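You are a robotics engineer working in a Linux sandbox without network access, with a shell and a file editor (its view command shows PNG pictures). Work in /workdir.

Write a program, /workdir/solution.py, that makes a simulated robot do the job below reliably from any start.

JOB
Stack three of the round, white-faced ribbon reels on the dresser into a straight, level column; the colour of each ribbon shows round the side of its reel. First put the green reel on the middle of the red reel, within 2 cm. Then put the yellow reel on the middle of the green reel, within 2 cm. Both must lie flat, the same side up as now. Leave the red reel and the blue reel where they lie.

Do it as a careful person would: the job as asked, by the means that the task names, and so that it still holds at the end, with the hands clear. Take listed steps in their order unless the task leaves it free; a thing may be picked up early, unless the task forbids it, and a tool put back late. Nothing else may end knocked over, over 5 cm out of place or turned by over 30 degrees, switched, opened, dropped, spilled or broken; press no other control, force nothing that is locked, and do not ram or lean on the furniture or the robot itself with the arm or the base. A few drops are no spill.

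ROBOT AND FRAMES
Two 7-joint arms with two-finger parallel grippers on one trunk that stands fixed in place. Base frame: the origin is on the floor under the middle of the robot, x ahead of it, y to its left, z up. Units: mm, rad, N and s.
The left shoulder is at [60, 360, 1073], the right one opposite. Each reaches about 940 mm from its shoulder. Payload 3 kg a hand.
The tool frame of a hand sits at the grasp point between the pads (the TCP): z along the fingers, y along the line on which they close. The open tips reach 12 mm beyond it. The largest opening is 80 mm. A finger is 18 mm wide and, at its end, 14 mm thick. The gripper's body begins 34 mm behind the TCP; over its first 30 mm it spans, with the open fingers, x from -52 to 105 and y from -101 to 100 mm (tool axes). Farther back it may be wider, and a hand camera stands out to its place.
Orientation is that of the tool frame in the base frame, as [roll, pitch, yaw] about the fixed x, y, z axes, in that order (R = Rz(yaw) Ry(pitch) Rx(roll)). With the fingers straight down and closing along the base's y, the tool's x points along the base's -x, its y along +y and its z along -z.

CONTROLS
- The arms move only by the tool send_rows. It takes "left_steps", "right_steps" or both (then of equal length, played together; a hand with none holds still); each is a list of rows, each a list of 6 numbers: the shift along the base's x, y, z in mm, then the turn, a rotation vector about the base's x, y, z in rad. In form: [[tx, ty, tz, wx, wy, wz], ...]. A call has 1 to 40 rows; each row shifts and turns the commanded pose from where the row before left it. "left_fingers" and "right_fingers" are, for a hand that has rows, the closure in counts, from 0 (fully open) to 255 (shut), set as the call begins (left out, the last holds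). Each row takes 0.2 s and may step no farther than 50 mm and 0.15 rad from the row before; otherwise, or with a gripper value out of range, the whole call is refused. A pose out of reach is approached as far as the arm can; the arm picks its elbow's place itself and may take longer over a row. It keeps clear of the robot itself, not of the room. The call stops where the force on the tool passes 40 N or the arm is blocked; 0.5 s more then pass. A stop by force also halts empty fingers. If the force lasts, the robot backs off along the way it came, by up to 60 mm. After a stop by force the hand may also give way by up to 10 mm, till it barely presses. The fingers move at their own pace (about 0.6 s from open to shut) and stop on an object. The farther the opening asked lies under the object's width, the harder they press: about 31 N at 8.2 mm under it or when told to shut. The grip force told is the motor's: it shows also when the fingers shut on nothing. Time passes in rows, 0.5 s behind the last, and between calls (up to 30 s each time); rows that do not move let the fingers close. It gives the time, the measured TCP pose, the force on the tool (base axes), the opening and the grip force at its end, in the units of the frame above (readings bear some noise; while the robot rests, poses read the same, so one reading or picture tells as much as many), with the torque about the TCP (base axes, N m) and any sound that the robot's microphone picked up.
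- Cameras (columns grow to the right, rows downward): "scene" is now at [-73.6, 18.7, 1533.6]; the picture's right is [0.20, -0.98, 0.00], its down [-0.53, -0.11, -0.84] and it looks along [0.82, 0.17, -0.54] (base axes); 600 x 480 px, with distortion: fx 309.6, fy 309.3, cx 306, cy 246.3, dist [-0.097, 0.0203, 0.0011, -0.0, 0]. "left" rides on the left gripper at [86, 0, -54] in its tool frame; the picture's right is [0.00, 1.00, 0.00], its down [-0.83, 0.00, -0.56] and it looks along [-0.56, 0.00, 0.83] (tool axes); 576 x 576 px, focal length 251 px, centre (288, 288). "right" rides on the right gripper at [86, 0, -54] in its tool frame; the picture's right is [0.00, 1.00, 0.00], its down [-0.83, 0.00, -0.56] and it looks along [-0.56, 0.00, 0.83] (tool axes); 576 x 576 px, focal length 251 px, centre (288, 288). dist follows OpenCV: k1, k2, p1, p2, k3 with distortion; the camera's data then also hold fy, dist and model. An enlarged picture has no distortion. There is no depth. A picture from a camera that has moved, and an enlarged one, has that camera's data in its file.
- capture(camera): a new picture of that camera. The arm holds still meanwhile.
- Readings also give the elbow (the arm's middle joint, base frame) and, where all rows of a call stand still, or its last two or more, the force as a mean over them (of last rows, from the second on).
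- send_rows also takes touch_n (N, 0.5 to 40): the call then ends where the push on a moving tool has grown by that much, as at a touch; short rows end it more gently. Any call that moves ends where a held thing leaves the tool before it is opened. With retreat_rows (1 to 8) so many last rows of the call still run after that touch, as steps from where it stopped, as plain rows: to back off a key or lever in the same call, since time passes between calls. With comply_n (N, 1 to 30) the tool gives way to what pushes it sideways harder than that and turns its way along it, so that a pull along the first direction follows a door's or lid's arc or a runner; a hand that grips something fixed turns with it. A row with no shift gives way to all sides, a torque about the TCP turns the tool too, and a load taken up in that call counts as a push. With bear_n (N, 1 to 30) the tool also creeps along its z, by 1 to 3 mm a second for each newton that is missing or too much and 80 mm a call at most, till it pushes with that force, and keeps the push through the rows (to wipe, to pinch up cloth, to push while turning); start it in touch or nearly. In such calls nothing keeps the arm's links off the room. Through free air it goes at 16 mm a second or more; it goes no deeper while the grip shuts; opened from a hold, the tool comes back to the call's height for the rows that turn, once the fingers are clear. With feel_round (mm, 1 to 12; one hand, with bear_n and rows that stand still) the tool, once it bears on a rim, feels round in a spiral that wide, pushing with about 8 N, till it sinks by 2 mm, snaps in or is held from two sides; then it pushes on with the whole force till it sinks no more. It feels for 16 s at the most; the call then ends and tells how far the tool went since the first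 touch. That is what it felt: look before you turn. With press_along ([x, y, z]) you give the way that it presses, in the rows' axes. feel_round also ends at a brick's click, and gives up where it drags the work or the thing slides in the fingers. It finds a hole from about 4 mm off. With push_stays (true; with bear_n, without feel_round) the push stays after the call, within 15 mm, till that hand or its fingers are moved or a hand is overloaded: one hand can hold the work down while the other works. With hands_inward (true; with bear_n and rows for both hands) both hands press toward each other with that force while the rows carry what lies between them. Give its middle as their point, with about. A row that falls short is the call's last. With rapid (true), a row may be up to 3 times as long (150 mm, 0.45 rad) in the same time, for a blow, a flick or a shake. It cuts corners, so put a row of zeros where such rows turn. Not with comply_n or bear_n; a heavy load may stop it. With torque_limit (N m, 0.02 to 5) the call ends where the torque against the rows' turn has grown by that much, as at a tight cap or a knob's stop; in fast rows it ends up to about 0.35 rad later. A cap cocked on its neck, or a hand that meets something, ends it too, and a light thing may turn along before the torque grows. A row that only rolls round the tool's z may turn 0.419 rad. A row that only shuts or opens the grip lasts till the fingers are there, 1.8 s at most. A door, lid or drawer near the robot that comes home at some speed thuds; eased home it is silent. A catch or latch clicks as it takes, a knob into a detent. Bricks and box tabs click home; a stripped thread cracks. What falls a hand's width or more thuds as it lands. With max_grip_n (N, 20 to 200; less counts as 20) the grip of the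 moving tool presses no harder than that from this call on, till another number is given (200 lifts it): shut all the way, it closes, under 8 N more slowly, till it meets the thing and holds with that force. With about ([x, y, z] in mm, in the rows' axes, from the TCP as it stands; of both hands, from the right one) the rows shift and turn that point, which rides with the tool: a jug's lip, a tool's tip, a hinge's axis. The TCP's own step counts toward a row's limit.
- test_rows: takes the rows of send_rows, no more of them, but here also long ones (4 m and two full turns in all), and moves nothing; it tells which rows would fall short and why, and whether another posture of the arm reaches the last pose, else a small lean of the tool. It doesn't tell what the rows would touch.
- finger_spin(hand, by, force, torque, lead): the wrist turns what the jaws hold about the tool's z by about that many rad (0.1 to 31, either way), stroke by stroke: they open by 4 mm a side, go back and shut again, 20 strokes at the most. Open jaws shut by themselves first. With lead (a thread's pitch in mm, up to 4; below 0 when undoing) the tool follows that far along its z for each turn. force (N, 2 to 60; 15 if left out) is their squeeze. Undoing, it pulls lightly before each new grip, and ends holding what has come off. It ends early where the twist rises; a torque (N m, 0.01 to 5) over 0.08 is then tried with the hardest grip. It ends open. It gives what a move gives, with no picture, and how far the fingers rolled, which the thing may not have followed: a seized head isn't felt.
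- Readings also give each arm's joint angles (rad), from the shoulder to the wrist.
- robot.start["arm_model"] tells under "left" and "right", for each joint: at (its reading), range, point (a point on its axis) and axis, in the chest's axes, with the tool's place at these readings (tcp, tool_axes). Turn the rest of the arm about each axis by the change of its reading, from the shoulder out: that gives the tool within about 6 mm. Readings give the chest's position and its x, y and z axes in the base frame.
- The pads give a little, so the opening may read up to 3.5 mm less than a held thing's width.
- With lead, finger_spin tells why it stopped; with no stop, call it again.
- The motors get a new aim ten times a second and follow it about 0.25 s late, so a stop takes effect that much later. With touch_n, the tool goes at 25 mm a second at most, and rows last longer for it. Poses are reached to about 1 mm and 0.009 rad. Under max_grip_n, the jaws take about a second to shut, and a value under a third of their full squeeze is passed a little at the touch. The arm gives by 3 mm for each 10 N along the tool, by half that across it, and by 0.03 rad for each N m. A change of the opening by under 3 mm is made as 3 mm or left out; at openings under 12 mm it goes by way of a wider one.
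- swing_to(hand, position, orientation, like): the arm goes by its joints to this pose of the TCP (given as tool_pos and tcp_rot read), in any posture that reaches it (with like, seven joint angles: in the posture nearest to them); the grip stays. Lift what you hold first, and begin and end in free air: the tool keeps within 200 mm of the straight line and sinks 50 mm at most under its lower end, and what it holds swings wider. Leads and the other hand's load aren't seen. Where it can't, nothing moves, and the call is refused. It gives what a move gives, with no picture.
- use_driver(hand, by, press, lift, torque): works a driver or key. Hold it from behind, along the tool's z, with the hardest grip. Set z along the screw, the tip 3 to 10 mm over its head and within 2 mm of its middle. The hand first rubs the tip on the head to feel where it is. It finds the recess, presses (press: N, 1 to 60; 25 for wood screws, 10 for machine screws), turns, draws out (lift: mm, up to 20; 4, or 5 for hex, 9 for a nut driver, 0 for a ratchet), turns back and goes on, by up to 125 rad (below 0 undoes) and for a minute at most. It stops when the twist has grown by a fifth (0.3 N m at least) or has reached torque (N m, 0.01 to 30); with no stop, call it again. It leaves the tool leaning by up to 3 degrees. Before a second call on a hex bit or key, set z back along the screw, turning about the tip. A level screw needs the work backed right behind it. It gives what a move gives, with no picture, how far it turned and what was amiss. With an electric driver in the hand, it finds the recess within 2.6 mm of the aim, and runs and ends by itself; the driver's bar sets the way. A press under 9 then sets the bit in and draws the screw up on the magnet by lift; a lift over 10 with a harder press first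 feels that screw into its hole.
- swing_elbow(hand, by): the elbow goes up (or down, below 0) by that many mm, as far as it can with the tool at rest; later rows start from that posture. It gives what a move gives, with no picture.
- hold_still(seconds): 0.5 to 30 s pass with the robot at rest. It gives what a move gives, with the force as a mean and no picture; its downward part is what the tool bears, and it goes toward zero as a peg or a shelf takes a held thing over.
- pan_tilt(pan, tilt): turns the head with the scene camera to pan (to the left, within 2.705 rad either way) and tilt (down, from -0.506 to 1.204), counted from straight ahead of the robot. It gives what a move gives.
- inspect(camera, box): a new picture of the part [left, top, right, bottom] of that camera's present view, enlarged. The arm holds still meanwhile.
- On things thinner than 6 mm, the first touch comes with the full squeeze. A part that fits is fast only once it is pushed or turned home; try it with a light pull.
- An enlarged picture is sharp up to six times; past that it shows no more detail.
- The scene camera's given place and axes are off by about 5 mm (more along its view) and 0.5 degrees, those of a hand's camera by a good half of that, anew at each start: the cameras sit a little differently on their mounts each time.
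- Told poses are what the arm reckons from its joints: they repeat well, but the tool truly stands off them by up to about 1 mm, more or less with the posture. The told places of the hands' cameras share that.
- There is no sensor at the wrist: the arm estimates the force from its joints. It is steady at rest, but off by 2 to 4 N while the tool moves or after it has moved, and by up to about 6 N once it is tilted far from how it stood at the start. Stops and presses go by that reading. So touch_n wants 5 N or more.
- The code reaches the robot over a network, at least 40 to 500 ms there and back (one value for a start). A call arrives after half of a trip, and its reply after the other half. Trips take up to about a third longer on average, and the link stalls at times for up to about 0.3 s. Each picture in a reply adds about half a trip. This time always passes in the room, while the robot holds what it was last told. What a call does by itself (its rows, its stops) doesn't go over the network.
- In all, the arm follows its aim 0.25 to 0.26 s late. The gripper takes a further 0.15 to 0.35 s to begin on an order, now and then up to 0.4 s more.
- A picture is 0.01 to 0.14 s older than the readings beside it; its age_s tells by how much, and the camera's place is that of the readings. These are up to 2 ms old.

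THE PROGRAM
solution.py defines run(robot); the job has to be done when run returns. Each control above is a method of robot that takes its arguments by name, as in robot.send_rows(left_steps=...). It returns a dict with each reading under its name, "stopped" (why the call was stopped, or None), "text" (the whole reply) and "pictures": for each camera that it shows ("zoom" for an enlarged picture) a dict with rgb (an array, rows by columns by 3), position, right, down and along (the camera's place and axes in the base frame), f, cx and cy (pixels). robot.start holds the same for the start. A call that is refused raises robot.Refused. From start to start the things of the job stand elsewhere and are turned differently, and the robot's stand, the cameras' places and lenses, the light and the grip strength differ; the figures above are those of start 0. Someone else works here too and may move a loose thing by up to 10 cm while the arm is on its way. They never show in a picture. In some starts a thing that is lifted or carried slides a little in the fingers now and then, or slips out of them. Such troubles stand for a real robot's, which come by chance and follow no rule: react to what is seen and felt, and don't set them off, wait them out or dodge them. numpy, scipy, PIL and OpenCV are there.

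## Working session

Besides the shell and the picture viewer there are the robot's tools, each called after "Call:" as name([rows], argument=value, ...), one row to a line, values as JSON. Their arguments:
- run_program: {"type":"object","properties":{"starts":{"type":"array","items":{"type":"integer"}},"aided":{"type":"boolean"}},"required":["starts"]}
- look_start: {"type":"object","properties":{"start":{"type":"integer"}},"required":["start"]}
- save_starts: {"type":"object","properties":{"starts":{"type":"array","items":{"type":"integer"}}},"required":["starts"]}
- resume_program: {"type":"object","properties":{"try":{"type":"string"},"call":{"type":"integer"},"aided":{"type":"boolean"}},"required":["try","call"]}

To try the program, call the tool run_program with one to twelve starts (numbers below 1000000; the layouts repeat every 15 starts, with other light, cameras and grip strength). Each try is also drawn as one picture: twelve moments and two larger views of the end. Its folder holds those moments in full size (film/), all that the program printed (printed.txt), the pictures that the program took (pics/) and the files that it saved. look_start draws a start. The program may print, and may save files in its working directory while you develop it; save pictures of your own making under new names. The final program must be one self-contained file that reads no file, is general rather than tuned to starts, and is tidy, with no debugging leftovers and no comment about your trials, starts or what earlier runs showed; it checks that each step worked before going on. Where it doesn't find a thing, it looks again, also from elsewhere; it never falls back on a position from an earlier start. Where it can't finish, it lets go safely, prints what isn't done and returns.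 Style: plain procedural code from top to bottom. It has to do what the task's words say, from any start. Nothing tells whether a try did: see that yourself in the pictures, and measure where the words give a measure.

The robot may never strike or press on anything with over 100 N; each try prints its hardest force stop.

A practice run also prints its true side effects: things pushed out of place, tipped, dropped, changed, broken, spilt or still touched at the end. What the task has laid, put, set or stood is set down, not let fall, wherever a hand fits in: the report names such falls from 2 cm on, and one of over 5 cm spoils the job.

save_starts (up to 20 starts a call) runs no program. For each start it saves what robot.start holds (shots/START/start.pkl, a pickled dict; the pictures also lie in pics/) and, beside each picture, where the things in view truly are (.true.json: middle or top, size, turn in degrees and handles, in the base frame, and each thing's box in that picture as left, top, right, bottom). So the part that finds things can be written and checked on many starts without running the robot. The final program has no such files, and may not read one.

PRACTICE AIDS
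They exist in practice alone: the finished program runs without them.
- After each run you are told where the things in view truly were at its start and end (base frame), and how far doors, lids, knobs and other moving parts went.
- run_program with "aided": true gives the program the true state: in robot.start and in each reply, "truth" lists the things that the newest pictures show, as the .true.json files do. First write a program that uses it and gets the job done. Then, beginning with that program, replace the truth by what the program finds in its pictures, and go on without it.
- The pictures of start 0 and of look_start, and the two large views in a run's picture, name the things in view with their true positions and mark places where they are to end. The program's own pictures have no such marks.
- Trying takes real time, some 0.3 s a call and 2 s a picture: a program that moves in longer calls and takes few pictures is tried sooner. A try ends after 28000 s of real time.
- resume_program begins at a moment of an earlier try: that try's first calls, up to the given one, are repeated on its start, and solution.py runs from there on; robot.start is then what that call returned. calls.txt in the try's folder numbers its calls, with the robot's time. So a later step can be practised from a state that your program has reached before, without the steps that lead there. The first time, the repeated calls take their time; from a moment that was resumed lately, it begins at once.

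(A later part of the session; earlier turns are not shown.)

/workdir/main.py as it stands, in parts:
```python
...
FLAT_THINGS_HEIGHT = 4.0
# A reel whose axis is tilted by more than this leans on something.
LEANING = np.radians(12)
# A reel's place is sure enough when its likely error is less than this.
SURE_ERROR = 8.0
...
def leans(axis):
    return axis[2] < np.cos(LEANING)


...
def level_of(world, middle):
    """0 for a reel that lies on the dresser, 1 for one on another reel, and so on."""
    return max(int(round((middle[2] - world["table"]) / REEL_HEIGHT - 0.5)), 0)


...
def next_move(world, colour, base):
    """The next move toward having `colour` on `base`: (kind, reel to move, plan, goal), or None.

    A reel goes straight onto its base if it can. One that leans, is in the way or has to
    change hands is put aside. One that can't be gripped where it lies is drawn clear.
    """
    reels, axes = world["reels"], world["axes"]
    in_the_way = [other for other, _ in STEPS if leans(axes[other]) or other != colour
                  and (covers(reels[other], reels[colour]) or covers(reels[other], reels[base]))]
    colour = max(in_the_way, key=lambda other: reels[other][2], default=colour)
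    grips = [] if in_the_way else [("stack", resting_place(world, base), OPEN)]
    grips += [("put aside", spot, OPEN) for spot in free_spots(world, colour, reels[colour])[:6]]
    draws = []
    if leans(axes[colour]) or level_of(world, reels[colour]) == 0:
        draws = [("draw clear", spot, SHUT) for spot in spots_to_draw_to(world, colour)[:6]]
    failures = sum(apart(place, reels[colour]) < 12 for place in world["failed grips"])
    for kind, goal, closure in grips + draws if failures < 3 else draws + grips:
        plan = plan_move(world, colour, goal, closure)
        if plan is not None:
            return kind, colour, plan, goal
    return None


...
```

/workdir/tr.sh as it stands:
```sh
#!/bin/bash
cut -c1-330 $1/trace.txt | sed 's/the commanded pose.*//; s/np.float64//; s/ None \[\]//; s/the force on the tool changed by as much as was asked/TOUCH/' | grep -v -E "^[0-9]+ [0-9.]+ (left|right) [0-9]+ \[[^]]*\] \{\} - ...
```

Call:
run_program(starts=[6,2,14,7], aided=true)

```text
start 6: the program ran to its end; ended at 252 s after 224 calls; force stops 0; side effects: ribbon3 tipped; picture: runs/014_start6/film.png
truly, at the start (base frame, mm): ribbon reel middle [629.0, 252.0, 869.0], turned -109.0 degrees; ribbon reel middle [749.0, 158.0, 869.0], turned 28.0 degrees; ribbon reel middle [844.0, -13.0, 869.0], turned 125.0 degrees; spare gift tag middle [728.0, -117.0, 864.0], turned -5.0 degrees; spare gift tag middle [724.0, -114.0, 862.0], turned 0.0 degrees; spare gift tag middle [720.0, -111.0, 861.0], turned -10.0 degrees; spare gift tag middle [728.0, 13.0, 864.0], turned -5.0 degrees; ribbon reel middle [850.0, -121.0, 869.0], turned -90.0 degrees; spare gift tag middle [724.0, 16.0, 862.0], turned 0.0 degrees; spare gift tag middle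 [720.0, 19.0, 861.0], turned -10.0 degrees; pen middle [886.0, 135.0, 935.0], turned 29.0 degrees; pencil middle [883.0, 166.0, 949.0], turned -29.0 degrees; pen middle [909.0, 122.0, 935.0], turned 91.0 degrees; ruler middle [970.0, -100.0, 861.0], turned -88.0 degrees; top right dresser drawer middle [761.0, -224.0, 735.0], slid to 0.0 (shut 0.0, open 343.0); pencil middle [938.0, 134.0, 949.0], turned 150.0 degrees
truly, at the end (base frame, mm): ribbon reel middle [750.0, 157.0, 887.0], turned -130.0 degrees; ribbon reel middle [749.0, 158.0, 869.0], turned 28.0 degrees; ribbon reel middle [751.0, 156.0, 905.0], turned -135.0 degrees; spare gift tag middle [720.0, 19.0, 861.0], turned -10.0 degrees; pencil middle [883.0, 166.0, 949.0], turned -29.0 degrees; spare gift tag middle [724.0, 16.0, 862.0], turned 0.0 degrees; spare gift tag middle [728.0, 13.0, 864.0], turned -5.0 degrees; pen middle [886.0, 135.0, 935.0], turned 29.0 degrees; spare gift tag middle [728.0, -117.0, 864.0], turned -5.0 degrees; spare gift tag middle [724.0, -114.0, 862.0], turned 0.0 degrees; spare gift tag middle [720.0, -111.0, 861.0], turned -10.0 degrees; marker pen middle [913.0, 167.0, 931.0], turned 17.0 degrees; pen middle [909.0, 122.0, 935.0], turned 91.0 degrees; pen pot middle [911.0, 150.0, 909.0], turned -90.0 degrees; pen middle [935.0, 164.0, 935.0], turned -152.0 degrees; pencil middle [938.0, 134.0, 949.0], turned 150.0 degrees
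truly, parts that move: top right dresser drawer slides from 0 (shut) to 343 (open) mm: 0 at the start, 0 to 0 on the way, 0 at the end; top left dresser drawer slides from 0 (shut) to 343 (open) mm: 0 at the start, 0 to 0 on the way, 0 at the end; second left dresser drawer slides from 0 (shut) to 343 (open) mm: 0 at the start, 0 to 0 on the way, 0 at the end
stack: the green reel, with the left hand
DEV drop green 35 136
put aside: the green reel, with the left hand
stack: the green reel, with the left hand
stack: the yellow reel, with the left hand
DEV drop yellow 32 -73
draw clear: the yellow reel, with the left hand
stack: the yellow reel, with the left hand
done: the green reel lies on the red one, 1 mm off its middle
done: the yellow reel lies on the green one, 1 mm off its middle

start 2: the program ran to its end; ended at 228 s after 186 calls; force stops 0; side effects: none; picture: runs/014_start2/film.png
truly, at the start (base frame, mm): ribbon reel middle [627.0, 175.0, 869.0], turned 0.0 degrees; ribbon reel middle [653.0, 56.0, 869.0], turned 41.0 degrees; ribbon reel middle [771.0, -35.0, 869.0], turned 176.0 degrees; spare gift tag middle [678.0, -161.0, 864.0], turned -5.0 degrees; spare gift tag middle [674.0, -158.0, 862.0], turned 0.0 degrees; spare gift tag middle [670.0, -155.0, 861.0], turned -10.0 degrees; spare gift tag middle [678.0, -31.0, 864.0], turned -5.0 degrees; spare gift tag middle [674.0, -28.0, 862.0], turned 0.0 degrees; spare gift tag middle [670.0, -25.0, 861.0], turned -10.0 degrees; ribbon reel middle [800.0, -165.0, 869.0], turned -90.0 degrees; pencil middle [833.0, 116.0, 949.0], turned -29.0 degrees; pen middle [836.0, 85.0, 935.0], turned 29.0 degrees; top right dresser drawer middle [711.0, -274.0, 735.0], slid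 to 0.0 (shut 0.0, open 343.0); marker pen middle [863.0, 117.0, 931.0], turned 17.0 degrees; ruler middle [920.0, -150.0, 861.0], turned -88.0 degrees; pen middle [859.0, 72.0, 935.0], turned 91.0 degrees
truly, at the end (base frame, mm): ribbon reel middle [651.0, 56.0, 887.0], turned 9.0 degrees; ribbon reel middle [653.0, 56.0, 869.0], turned 41.0 degrees; ribbon reel middle [652.0, 58.0, 905.0], turned -171.0 degrees; pencil middle [833.0, 116.0, 949.0], turned -29.0 degrees; spare gift tag middle [678.0, -161.0, 864.0], turned -5.0 degrees; spare gift tag middle [674.0, -158.0, 862.0], turned 0.0 degrees; spare gift tag middle [670.0, -155.0, 861.0], turned -10.0 degrees; pen middle [836.0, 85.0, 935.0], turned 29.0 degrees; marker pen middle [863.0, 117.0, 931.0], turned 17.0 degrees; spare gift tag middle [670.0, -25.0, 861.0], turned -10.0 degrees; spare gift tag middle [674.0, -28.0, 862.0], turned 0.0 degrees; spare gift tag middle [678.0, -31.0, 864.0], turned -5.0 degrees; pen middle [859.0, 72.0, 935.0], turned 91.0 degrees; pen middle [885.0, 114.0, 935.0], turned -152.0 degrees; pen pot middle [861.0, 100.0, 909.0], turned -90.0 degrees; pencil middle [888.0, 84.0, 949.0], turned 150.0 degrees
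truly, parts that move: top right dresser drawer slides from 0 (shut) to 343 (open) mm: 0 at the start, 0 to 0 on the way, 0 at the end; top left dresser drawer slides from 0 (shut) to 343 (open) mm: 0 at the start, 0 to 0 on the way, 0 at the end
stack: the green reel, with the left hand
DEV drop green 48 91
put aside: the green reel, with the left hand
stack: the green reel, with the left hand
stack: the yellow reel, with the right hand
DEV drop yellow 49 -39
put aside: the yellow reel, with the left hand
stack: the yellow reel, with the right hand
done: the green reel lies on the red one, 2 mm off its middle
done: the yellow reel lies on the green one, 2 mm off its middle

start 14: the program ran to its end; ended at 328 s after 269 calls; force stops 0; side effects: ribbon3 tipped; picture: runs/014_start14/film.png
truly, at the start (base frame, mm): ribbon reel middle [629.0, 202.0, 869.0], turned 171.0 degrees; ribbon reel middle [758.0, 185.0, 869.0], turned -137.0 degrees; ribbon reel middle [825.0, -63.0, 869.0], turned 95.0 degrees; spare gift tag middle [678.0, -180.0, 864.0], turned -5.0 degrees; spare gift tag middle [674.0, -177.0, 862.0], turned 0.0 degrees; spare gift tag middle [670.0, -174.0, 861.0], turned -10.0 degrees; ribbon reel middle [800.0, -184.0, 869.0], turned -90.0 degrees; spare gift tag middle [678.0, -50.0, 864.0], turned -5.0 degrees; spare gift tag middle [674.0, -47.0, 862.0], turned 0.0 degrees; spare gift tag middle [670.0, -44.0, 861.0], turned -10.0 degrees; ruler middle [920.0, -150.0, 861.0], turned -88.0 degrees; top right dresser drawer middle [711.0, -274.0, 735.0], slid to 0.0 (shut 0.0, open 343.0); pen middle [836.0, 85.0, 935.0], turned 29.0 degrees; pen middle [859.0, 72.0, 935.0], turned 91.0 degrees; pencil middle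 [833.0, 116.0, 949.0], turned -29.0 degrees; pencil middle [888.0, 84.0, 949.0], turned 150.0 degrees
truly, at the end (base frame, mm): ribbon reel middle [763.0, 201.0, 887.0], turned 174.0 degrees; ribbon reel middle [763.0, 192.0, 869.0], turned -137.0 degrees; ribbon reel middle [764.0, 201.0, 905.0], turned -106.0 degrees; spare gift tag middle [678.0, -180.0, 864.0], turned -5.0 degrees; spare gift tag middle [674.0, -177.0, 862.0], turned 0.0 degrees; spare gift tag middle [670.0, -174.0, 861.0], turned -10.0 degrees; pencil middle [833.0, 116.0, 949.0], turned -29.0 degrees; pen middle [836.0, 85.0, 935.0], turned 29.0 degrees; marker pen middle [863.0, 117.0, 931.0], turned 17.0 degrees; pen middle [859.0, 72.0, 935.0], turned 91.0 degrees; pen middle [885.0, 114.0, 935.0], turned -152.0 degrees; spare gift tag middle [670.0, -44.0, 861.0], turned -10.0 degrees; spare gift tag middle [674.0, -47.0, 862.0], turned 0.0 degrees; pen pot middle [861.0, 100.0, 909.0], turned -90.0 degrees; spare gift tag middle [678.0, -50.0, 864.0], turned -5.0 degrees; pencil middle [888.0, 84.0, 949.0], turned 150.0 degrees
truly, parts that move: top right dresser drawer slides from 0 (shut) to 343 (open) mm: 0 at the start, 0 to 0 on the way, 0 at the end; top left dresser drawer slides from 0 (shut) to 343 (open) mm: 0 at the start, 0 to 0 on the way, 0 at the end
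stack: the green reel, with the left hand
DEV drop green 52 163
put aside: the green reel, with the left hand
the fingers did not get hold of the green reel
stack: the green reel, with the left hand
stack: the yellow reel, with the left hand
DEV drop yellow 34 -96
draw clear: the yellow reel, with the right hand
draw clear: the yellow reel, with the right hand
draw clear: the yellow reel, with the left hand
stack: the yellow reel, with the left hand
done: the green reel lies on the red one, 8 mm off its middle
done: the yellow reel lies on the green one, 0 mm off its middle

start 7: the program ran to its end; ended at 257 s after 187 calls; force stops 0; side effects: none; picture: runs/014_start7/film.png
truly, at the start (base frame, mm): ribbon reel middle [826.0, 92.0, 869.0], turned -67.0 degrees; ribbon reel middle [807.0, -24.0, 869.0], turned -12.0 degrees; ribbon reel middle [915.0, -218.0, 869.0], turned -14.0 degrees; spare gift tag middle [770.0, -302.0, 861.0], turned -10.0 degrees; spare gift tag middle [774.0, -305.0, 862.0], turned 0.0 degrees; spare gift tag middle [778.0, -308.0, 864.0], turned -5.0 degrees; spare gift tag middle [770.0, -172.0, 861.0], turned -10.0 degrees; spare gift tag middle [774.0, -175.0, 862.0], turned 0.0 degrees; spare gift tag middle [778.0, -178.0, 864.0], turned -5.0 degrees
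truly, at the end (base frame, mm): ribbon reel middle [807.0, -23.0, 887.0], turned -108.0 degrees; ribbon reel middle [807.0, -24.0, 869.0], turned -12.0 degrees; ribbon reel middle [807.0, -23.0, 905.0], turned -26.0 degrees; spare gift tag middle [770.0, -302.0, 861.0], turned -10.0 degrees; spare gift tag middle [774.0, -305.0, 862.0], turned 0.0 degrees; spare gift tag middle [778.0, -308.0, 864.0], turned -5.0 degrees; spare gift tag middle [770.0, -172.0, 861.0], turned -10.0 degrees; spare gift tag middle [774.0, -175.0, 862.0], turned 0.0 degrees; spare gift tag middle [778.0, -178.0, 864.0], turned -5.0 degrees; pencil middle [933.0, 116.0, 949.0], turned -29.0 degrees; pen middle [936.0, 85.0, 935.0], turned 29.0 degrees; ribbon reel middle [900.0, -312.0, 869.0], turned -90.0 degrees
truly, parts that move: top left dresser drawer slides from 0 (shut) to 343 (open) mm: 0 at the start, 0 to 0 on the way, 0 at the end; second left dresser drawer slides from 0 (shut) to 343 (open) mm: 0 at the start, 0 to 0 on the way, 0 at the end; top right dresser drawer slides from 0 (shut) to 343 (open) mm: 0 at the start, 0 to 0 on the way, 0 at the end
stack: the green reel, with the left hand
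the green reel is not to be seen where it was
stack: the green reel, with the left hand
DEV drop green 40 115
put aside: the green reel, with the left hand
stack: the green reel, with the right hand
stack: the yellow reel, with the right hand
DEV drop yellow 53 -82
put aside: the yellow reel, with the right hand
stack: the yellow reel, with the right hand
done: the green reel lies on the red one, 1 mm off its middle
done: the yellow reel lies on the green one, 1 mm off its middle
```

```bash
cd /workdir && ./tr.sh runs/014_start6 | cut -c1-260 | tail -32; echo; ./tr.sh runs/014_start14 | cut -c1-260 | tail -62
```

```text
   # look_over_dresser ({'red': [750.1, 158.2, 868.3], 'yellow': [842.6, -13.5, 871.7], 'green': [749.6, 157.1, 887.1], 'blue': [847.4, -120.7, 871.5]}, 'tilt', {}, 'errors', {'red': 5.0, 'yellow': 4.3, 'green': 4.9, 'blue': 4.4})
   # next_move ('stack', 'yellow', 'left', [-25.5, 21.0], [749.6, 157.1, 905.6], 'pot', [912.0, 148.0, 860.6], 'table', 860.6)
127 inspect left [([749.0, 157.0, 887.0], 0), ([749.0, 158.0, 869.0], 0), ([844.0, -13.0, 869.0], 0), ([850.0, -121.0, 869.0], 0)]
   # look_closely {'yellow': [841.1, -11.9, 873.0]}
129 142.4 left 24 [0.0, 0.0, -41.6] {'touch_n': 6} -> [839.9, -11.3, 875.2] F [-0.8, -1.0, -0.1] w 79.6 0.0 elb [357.9, 233.0, 1116.1] stopped in row 16 (left hand): TOUCH; 
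131 146.0 left 6 [0.0, 0.0, 0.0] {'left_fingers': 255, 'max_grip_n': 22} -> [839.3, -11.4, 876.7] F [-1.5, -1.1, -1.6] w 58.4 21.3 elb [356.9, 233.9, 1122.0]
135 154.4 left 6 [0.0, 0.0, 0.0] {'left_fingers': 0, 'max_grip_n': 22} -> [758.7, 128.7, 931.6] F [0.6, 0.3, -0.9] w 80.0 0.0 elb [317.2, 360.0, 1274.2]
143 inspect scene [([749.0, 157.0, 887.0], 0), ([749.0, 158.0, 869.0], 0), ([771.0, 99.0, 890.0], 90)]
   # look_over_dresser ({'red': [749.6, 158.4, 868.6], 'yellow': [780.1, 114.8, 882.0], 'green': [749.3, 157.4, 886.9], 'blue': [848.2, -120.6, 871.2]}, 'tilt', {'yellow': [-54.7, -18.6]}, 'errors', {'red': 5.0, 'yellow': 13.3, 'green': 4.9, 'blue': 4.4})
153 inspect left [([749.0, 157.0, 887.0], 0), ([749.0, 158.0, 869.0], 0), ([771.0, 99.0, 890.0], 90), ([850.0, -121.0, 869.0], 0)]
   # look_over_dresser ({'red': [750.1, 158.1, 869.2], 'yellow': [779.7, 111.0, 884.7], 'green': [749.3, 157.4, 887.8], 'blue': [847.9, -121.4, 871.8]}, 'tilt', {'yellow': [-22.1, 67.9]}, 'errors', {'red': 3.9, 'yellow': 8.1, 'green': 3.8, 'blue': 3.4})
160 inspect left [([749.0, 157.0, 887.0], 0), ([749.0, 158.0, 869.0], 0), ([771.0, 99.0, 890.0], 90)]
   # look_over_dresser ({'red': [749.3, 157.0, 870.4], 'yellow': [779.7, 111.0, 884.7], 'green': [748.6, 156.6, 889.3], 'blue': [847.8, -121.5, 871.8]}, 'tilt', {'yellow': [-22.1, 67.9]}, 'errors', {'red': 2.9, 'yellow': 8.1, 'green': 2.8, 'blue': 2.5})
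   # next_move ('draw clear', 'yellow', 'left', [-42.6, 14.0], [780.0, 60.0, 869.8], 'pot', [912.0, 148.0, 860.8], 'table', 860.8)
167 swing_elbow [231.2, 359.1, 1351.0] None [-0.262, 0.321, 0.585, 1.953, -0.173, 0.648, -0.129]
170 190.1 left 6 [0.0, 0.0, 0.0] {'left_fingers': 255, 'max_grip_n': 22} -> [776.0, 118.6, 946.9] F [-0.5, -1.4, -0.8] w 0.0 0.1 elb [327.0, 345.0, 1259.9]
171 192.2 left 30 [0.0, 0.0, -56.9] {'touch_n': 6} -> [776.7, 118.5, 932.6] F [-0.9, 0.2, 2.1] w 0.0 0.1 elb [331.0, 343.9, 1253.9] stopped in row 7 (left hand): TOUCH; 
172 198.0 left 26 [0.3, -51.0, 0.0] {'bear_n': 6, 'press_along': [0, 0, -1]} -> [777.0, 67.0, 926.1] F [-0.3, -2.0, 1.6] w 0.0 0.6 elb [340.0, 318.2, 1236.9]
174 201.7 left 6 [0.0, 0.0, 0.0] {'left_fingers': 0, 'max_grip_n': 22} -> [776.5, 67.1, 944.2] F [-0.7, -1.1, -0.1] w 80.0 0.1 elb [334.9, 318.7, 1243.9]
180 inspect scene [([749.0, 157.0, 887.0], 0), ([749.0, 158.0, 869.0], 0), ([775.0, 70.0, 869.0], 180)]
   # look_over_dresser ({'red': [750.1, 158.4, 868.3], 'yellow': [775.1, 70.2, 870.1], 'green': [749.5, 157.1, 887.2], 'blue': [848.0, -120.9, 871.3]}, 'tilt', {}, 'errors', {'red': 5.0, 'yellow': 4.9, 'green': 4.8, 'blue': 4.4})
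   # next_move ('stack', 'yellow', 'left', [57.9, 18.0], [749.5, 157.1, 905.8], 'pot', [912.0, 148.0, 860.8], 'table', 860.8)
   # look_closely {'yellow': [775.3, 69.3, 872.4]}
195 223.8 left 24 [0.0, 0.0, -41.2] {'touch_n': 6} -> [774.8, 68.2, 874.7] F [-0.8, -0.3, 2.2] w 80.0 0.0 elb [353.1, 269.1, 1185.0] stopped in row 16 (left hand): TOUCH; 
197 227.4 left 6 [0.0, 0.0, 0.0] {'left_fingers': 255, 'max_grip_n': 22} -> [775.2, 68.2, 876.9] F [-0.4, -0.3, 0.9] w 58.4 21.3 elb [353.1, 268.0, 1183.9]
202 swing_elbow [305.0, 336.1, 1287.9] None [-0.033, 0.613, 0.394, 1.7, -0.513, 0.616, 0.607]
205 inspect left [([749.0, 157.0, 887.0], 0), ([749.0, 158.0, 869.0], 0), ([751.0, 157.0, 923.0], 180)]
   # look_closely {'yellow': [746.9, 158.3, 928.1], 'green': [746.7, 157.4, 891.8]}
207 240.4 left 18 [0.0, 0.0, -28.0] {'touch_n': 6} -> [749.4, 156.6, 913.0] F [-0.4, 0.6, 1.3] w 58.4 21.5 elb [309.0, 358.0, 1283.9] stopped in row 13 (left hand): TOUCH; 
208 242.6 left 6 [0.0, 0.0, 0.0] {'left_fingers': 0, 'max_grip_n': 22} -> [749.4, 156.7, 913.0] F [-0.4, 0.5, 0.5] w 79.6 0.1 elb [309.0, 358.0, 1283.9]
217 inspect scene [([750.0, 157.0, 887.0], 0), ([749.0, 158.0, 869.0], 0), ([751.0, 156.0, 905.0], 180)]
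   # look_over_dresser ({'red': [750.4, 158.2, 868.4], 'yellow': [750.7, 156.4, 905.8], 'green': [749.9, 156.9, 887.4], 'blue': [848.0, -120.8, 871.3]}, 'tilt', {}, 'errors', {'red': 5.0, 'yellow': 4.8, 'green': 4.8, 'blue': 4.4})

77 inspect left [([612.0, 199.0, 869.0], 0), ([758.0, 185.0, 869.0], 0), ([825.0, -63.0, 869.0], 0), ([800.0, -184.0, 869.0], 0)]
   # look_over_dresser ({'red': [760.0, 186.7, 867.2], 'yellow': [827.3, -62.5, 867.7], 'green': [613.1, 200.6, 867.0], 'blue': [804.0, -185.7, 866.3]}, 'tilt', {}, 'errors', {'red': 3.9, 'yellow': 3.0, 'green': 6.1, 'blue': 3.7})
   # next_move ('stack', 'green', 'left', [-16.1, 18.0], [760.0, 186.7, 887.6], 'pot', [856.0, 104.0, 860.6], 'table', 860.6)
86 inspect left [([612.0, 199.0, 869.0], 0), ([758.0, 185.0, 869.0], 0), ([825.0, -63.0, 869.0], 0)]
   # look_closely {'green': [611.3, 199.9, 870.1]}
89 92.3 left 24 [0.0, 0.0, -41.7] {'touch_n': 6} -> [609.8, 200.5, 874.9] F [-0.5, 0.9, 2.3] w 79.4 0.1 elb [235.0, 333.0, 1347.0] stopped in row 16 (left hand): TOUCH; 
91 96.1 left 6 [0.0, 0.0, 0.0] {'left_fingers': 255, 'max_grip_n': 22} -> [610.2, 200.4, 877.4] F [0.7, 0.4, -2.2] w 58.8 20.7 elb [234.1, 333.2, 1347.9]
97 inspect left [([761.0, 185.0, 905.0], 0), ([758.0, 185.0, 869.0], 0), ([825.0, -63.0, 869.0], 0)]
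   # look_closely {'green': [760.2, 186.1, 906.0], 'red': [756.5, 185.9, 871.4]}
99 106.0 left 18 [0.0, 0.0, -27.1] {'touch_n': 6} -> [754.9, 186.0, 895.3] F [-1.6, 1.1, 4.4] w 58.8 20.8 elb [305.0, 327.0, 1286.0] stopped in row 12 (left hand): TOUCH; 
100 108.2 left 6 [0.0, 0.0, 0.0] {'left_fingers': 0, 'max_grip_n': 22} -> [754.9, 186.0, 895.3] F [-1.6, 1.1, 4.0] w 79.8 0.1 elb [305.1, 327.0, 1286.9]
107 inspect scene [([757.0, 185.0, 887.0], 0), ([758.0, 185.0, 869.0], 0), ([825.0, -63.0, 869.0], 0)]
   # look_over_dresser ({'red': [759.4, 186.9, 867.2], 'yellow': [827.1, -61.7, 867.2], 'green': [757.8, 187.1, 885.4], 'blue': [802.8, -184.7, 865.9]}, 'tilt', {}, 'errors', {'red': 5.0, 'yellow': 4.1, 'green': 5.0, 'blue': 5.1})
   # next_move ('stack', 'yellow', 'left', [-12.8, 27.0], [757.8, 187.1, 905.7], 'pot', [856.0, 104.0, 860.7], 'table', 860.7)
121 inspect left [([757.0, 185.0, 887.0], 0), ([758.0, 185.0, 869.0], 0), ([825.0, -63.0, 869.0], 0), ([800.0, -184.0, 869.0], 0)]
   # look_closely {'yellow': [822.6, -61.6, 871.3]}
123 134.4 left 25 [0.0, 0.0, -43.2] {'touch_n': 6} -> [820.7, -61.6, 875.3] F [-0.3, 0.0, 2.0] w 79.8 0.1 elb [352.9, 223.1, 1121.0] stopped in row 17 (left hand): TOUCH; 
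125 138.0 left 6 [0.0, 0.0, 0.0] {'left_fingers': 255, 'max_grip_n': 22} -> [820.8, -61.6, 877.5] F [0.1, 1.3, 0.2] w 58.8 19.7 elb [351.9, 222.0, 1122.0]
129 swing_elbow [282.0, 330.9, 1310.0] None [-0.023, 0.517, 0.424, 1.936, 0.298, 0.394, -1.012]
133 152.7 left 6 [0.0, 0.0, 0.0] {'left_fingers': 0, 'max_grip_n': 22} -> [753.5, 156.1, 930.4] F [-0.8, -0.6, 0.4] w 79.8 0.1 elb [316.1, 366.1, 1276.1]
142 inspect scene [([756.0, 186.0, 887.0], 0), ([759.0, 185.0, 869.0], 0), ([743.0, 143.0, 890.0], 56)]
   # look_over_dresser ({'red': [759.1, 187.0, 865.6], 'yellow': [742.2, 146.2, 888.8], 'green': [757.8, 187.1, 885.4], 'blue': [803.1, -184.5, 865.9]}, 'tilt', {'yellow': [-11.9, -54.5]}, 'errors', {'red': 14.0, 'yellow': 11.3, 'blue': 5.1})
152 inspect left [([756.0, 186.0, 887.0], 0), ([759.0, 185.0, 869.0], 0), ([743.0, 143.0, 890.0], 56), ([800.0, -184.0, 869.0], 0)]
   # look_over_dresser ({'red': [757.5, 187.8, 867.8], 'yellow': [740.6, 146.6, 890.8], 'green': [757.8, 187.1, 885.4], 'blue': [804.1, -185.5, 866.1]}, 'tilt', {'yellow': [-11.6, -54.7]}, 'errors', {'red': 8.7, 'yellow': 7.0, 'blue': 3.7})
   # look_over_dresser ({'red': [758.3, 187.7, 868.2], 'yellow': [743.3, 145.5, 890.2], 'green': [755.2, 188.6, 887.8], 'blue': [803.3, -184.2, 866.6]}, 'tilt', {'yellow': [-12.1, -54.3]}, 'errors', {'red': 5.3, 'yellow': 4.1, 'green': 7.6, 'blue': 2.7})
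   # next_move ('draw clear', 'yellow', 'right', [36.2, 30.0], [720.0, 105.0, 869.5], 'pot', [856.0, 104.0, 860.5], 'table', 860.5)
166 189.3 right 6 [0.0, 0.0, 0.0] {'right_fingers': 255, 'max_grip_n': 22} -> [738.8, 138.1, 957.0] F [-1.6, -0.9, -2.5] w 0.0 0.0 elb [318.1, -220.1, 1214.9]
167 192.5 right 30 [0.0, 0.0, -55.6] {'touch_n': 6} -> [738.4, 137.8, 926.1] F [-2.3, -0.6, -1.7] w 0.0 0.2 elb [323.0, -216.0, 1202.1] stopped in row 13 (right hand): TOUCH; 
168 197.9 right 24 [-23.3, -40.5, 0.0] {'bear_n': 6, 'press_along': [0, 0, -1]} -> [715.8, 100.0, 875.0] F [2.6, 4.6, 5.8] w 0.0 0.0 elb [323.1, -230.8, 1217.0]
171 202.9 right 6 [0.0, 0.0, 0.0] {'right_fingers': 0, 'max_grip_n': 22} -> [715.4, 100.6, 946.0] F [-1.6, -0.8, -1.8] w 80.1 0.2 elb [307.0, -241.9, 1251.1]
174 inspect scene [([759.0, 194.0, 887.0], 0), ([760.0, 188.0, 869.0], 0), ([739.0, 151.0, 889.0], 51)]
   # look_over_dresser ({'red': [758.3, 187.7, 868.2], 'yellow': [747.4, 152.1, 880.3], 'green': [755.2, 188.6, 887.8], 'blue': [803.3, -185.0, 865.5]}, 'tilt', {'yellow': [-22.5, -46.0]}, 'errors', {'yellow': 13.0, 'blue': 5.1})
184 inspect left [([759.0, 194.0, 887.0], 0), ([760.0, 188.0, 869.0], 0), ([739.0, 151.0, 889.0], 51), ([800.0, -184.0, 869.0], 0)]
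   # look_over_dresser ({'red': [758.3, 187.7, 868.2], 'yellow': [743.9, 156.3, 883.6], 'green': [755.2, 188.6, 887.8], 'blue': [804.2, -185.8, 865.9]}, 'tilt', {'yellow': [-18.7, -48.3]}, 'errors', {'yellow': 7.8, 'blue': 3.7})
   # look_over_dresser ({'red': [758.3, 187.7, 868.2], 'yellow': [740.5, 154.7, 886.9], 'green': [757.0, 197.6, 888.8], 'blue': [803.3, -184.4, 866.5]}, 'tilt', {'yellow': [-23.1, -44.4]}, 'errors', {'yellow': 4.2, 'green': 11.7, 'blue': 2.7})
   # next_move ('draw clear', 'yellow', 'right', [36.9, 32.0], [720.0, 105.0, 869.5], 'pot', [856.0, 104.0, 860.5], 'table', 860.5)
198 236.0 right 6 [0.0, 0.0, 0.0] {'right_fingers': 255, 'max_grip_n': 22} -> [735.5, 147.3, 955.6] F [-1.1, -1.0, -2.8] w 0.0 0.0 elb [327.9, -231.0, 1207.9]
199 239.3 right 30 [0.0, 0.0, -56.9] {'touch_n': 6} -> [735.8, 148.3, 923.3] F [-1.2, -0.2, -0.4] w 0.0 0.0 elb [333.1, -226.1, 1192.8] stopped in row 14 (right hand): TOUCH; 
200 245.3 right 27 [-20.5, -49.7, 0.0] {'bear_n': 6, 'press_along': [0, 0, -1]} -> [715.7, 102.3, 875.5] F [3.3, 7.1, 6.2] w 0.0 0.0 elb [332.9, -246.0, 1211.0]
203 250.7 right 6 [0.0, 0.0, 0.0] {'right_fingers': 0, 'max_grip_n': 22} -> [715.8, 102.2, 946.1] F [-2.1, 0.6, -1.7] w 80.1 0.1 elb [318.0, -259.0, 1246.1]
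206 inspect scene [([763.0, 201.0, 887.0], 0), ([763.0, 192.0, 869.0], 0), ([737.0, 140.0, 890.0], 90)]
   # look_over_dresser ({'red': [758.3, 187.7, 868.2], 'yellow': [739.2, 141.7, 887.5], 'green': [757.0, 197.6, 888.8], 'blue': [803.2, -184.7, 865.8]}, 'tilt', {'yellow': [30.7, 59.3]}, 'errors', {'yellow': 12.8, 'blue': 5.1})
216 inspect left [([763.0, 201.0, 887.0], 0), ([763.0, 192.0, 869.0], 0), ([737.0, 140.0, 890.0], 90), ([800.0, -184.0, 869.0], 0)]
   # look_over_dresser ({'red': [762.0, 195.7, 866.7], 'yellow': [734.7, 142.7, 889.9], 'green': [761.7, 204.1, 885.4], 'blue': [804.2, -185.5, 866.0]}, 'tilt', {'yellow': [30.6, 59.4]}, 'errors', {'red': 10.2, 'yellow': 7.2, 'green': 9.9, 'blue': 3.7})
   # look_over_dresser ({'red': [761.9, 195.6, 866.9], 'yellow': [735.5, 141.9, 890.2], 'green': [761.6, 204.0, 886.6], 'blue': [803.1, -184.3, 866.6]}, 'tilt', {'yellow': [-39.9, 24.7]}, 'errors', {'red': 6.0, 'yellow': 4.1, 'green': 5.3, 'blue': 2.8})
   # next_move ('draw clear', 'yellow', 'left', [-17.7, 18.0], [735.0, 105.0, 869.5], 'pot', [856.0, 104.0, 860.5], 'table', 860.5)
230 280.4 left 6 [0.0, 0.0, 0.0] {'left_fingers': 255, 'max_grip_n': 22} -> [728.7, 145.9, 957.5] F [0.1, 0.6, 4.1] w 0.0 0.0 elb [227.2, 181.1, 1289.1]
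231 283.4 left 30 [0.0, 0.0, -55.8] {'touch_n': 6} -> [729.0, 146.3, 931.2] F [0.1, 1.4, 1.7] w 0.0 0.0 elb [234.9, 175.0, 1278.0] stopped in row 12 (left hand): TOUCH; 
232 287.8 left 19 [-0.5, -36.9, 0.0] {'bear_n': 6, 'press_along': [0, 0, -1]} -> [728.5, 108.9, 933.2] F [0.2, 1.6, 3.6] w 0.0 0.1 elb [230.9, 163.0, 1270.0]
234 291.2 left 6 [0.0, 0.0, 0.0] {'left_fingers': 0, 'max_grip_n': 22} -> [728.1, 110.1, 951.7] F [0.5, 1.1, 1.0] w 79.8 0.1 elb [225.2, 165.9, 1277.0]
237 inspect scene [([763.0, 201.0, 887.0], 0), ([763.0, 192.0, 869.0], 0), ([726.0, 101.0, 869.0], 180)]
   # look_over_dresser ({'red': [763.7, 194.7, 866.5], 'yellow': [726.7, 102.7, 867.7], 'green': [763.8, 202.9, 885.4], 'blue': [803.5, -184.5, 865.6]}, 'tilt', {}, 'errors', {'red': 5.2, 'yellow': 4.6, 'green': 5.1, 'blue': 5.1})
   # next_move ('stack', 'yellow', 'left', [10.9, 18.0], [763.8, 202.9, 905.5], 'pot', [856.0, 104.0, 860.5], 'table', 860.5)
   # look_closely {'yellow': [723.7, 101.3, 870.9]}
249 307.8 left 24 [0.0, 0.0, -42.5] {'touch_n': 6} -> [722.5, 100.5, 874.2] F [-1.0, 2.9, 1.6] w 80.1 0.8 elb [229.2, 124.9, 1224.0] stopped in row 18 (left hand): TOUCH; 
251 311.4 left 6 [0.0, 0.0, 0.0] {'left_fingers': 255, 'max_grip_n': 22} -> [722.7, 101.8, 876.1] F [-0.5, 0.6, 0.6] w 58.8 19.1 elb [228.1, 125.0, 1225.0]
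255 inspect left [([763.0, 201.0, 887.0], 0), ([763.0, 192.0, 869.0], 0), ([766.0, 203.0, 924.0], 180)]
   # look_closely {'yellow': [763.3, 204.1, 925.0], 'green': [762.1, 201.8, 887.8]}
257 320.4 left 18 [0.0, 0.0, -27.7] {'touch_n': 6} -> [761.5, 201.8, 911.8] F [0.6, 1.9, 2.8] w 58.8 19.5 elb [267.0, 191.0, 1260.0] stopped in row 15 (left hand): TOUCH; 
258 322.4 left 6 [0.0, 0.0, 0.0] {'left_fingers': 0, 'max_grip_n': 22} -> [761.5, 201.7, 911.8] F [0.7, 1.7, 2.5] w 79.8 0.0 elb [267.0, 191.0, 1260.0]
262 inspect scene [([763.0, 201.0, 887.0], 0), ([763.0, 192.0, 869.0], 0), ([764.0, 201.0, 905.0], 180)]
   # look_over_dresser ({'red': [764.1, 194.9, 866.9], 'yellow': [763.7, 202.2, 905.1], 'green': [763.8, 202.6, 885.4], 'blue': [803.6, -184.7, 865.7]}, 'tilt', {}, 'errors', {'red': 5.2, 'yellow': 4.9, 'green': 5.1, 'blue': 5.1})
```

```bash
cd /workdir && python3 - <<'EOF'
s = open('main.py').read()
def rep(a, b):
    global s
    assert s.count(a) == 1, (s.count(a), a)
    s = s.replace(a, b)
rep('''# A reel whose axis is tilted by more than this leans on something.
LEANING = np.radians(12)
''', '''# A reel tilted by more than LEANING leans on something; beyond STEEP a press could turn it over.
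LEANING, STEEP = np.radians(12), np.radians(42)
''')
rep('''    if leans(axes[colour]) or level_of(world, reels[colour]) == 0:
''', '''    if axes[colour][2] > np.cos(STEEP) and (leans(axes[colour]) or level_of(world, reels[colour]) == 0):
''')
open('main.py', 'w').write(s)
EOF
cp main.py solution.py; python3 -c "import solution"
```

```text
(no output)
```

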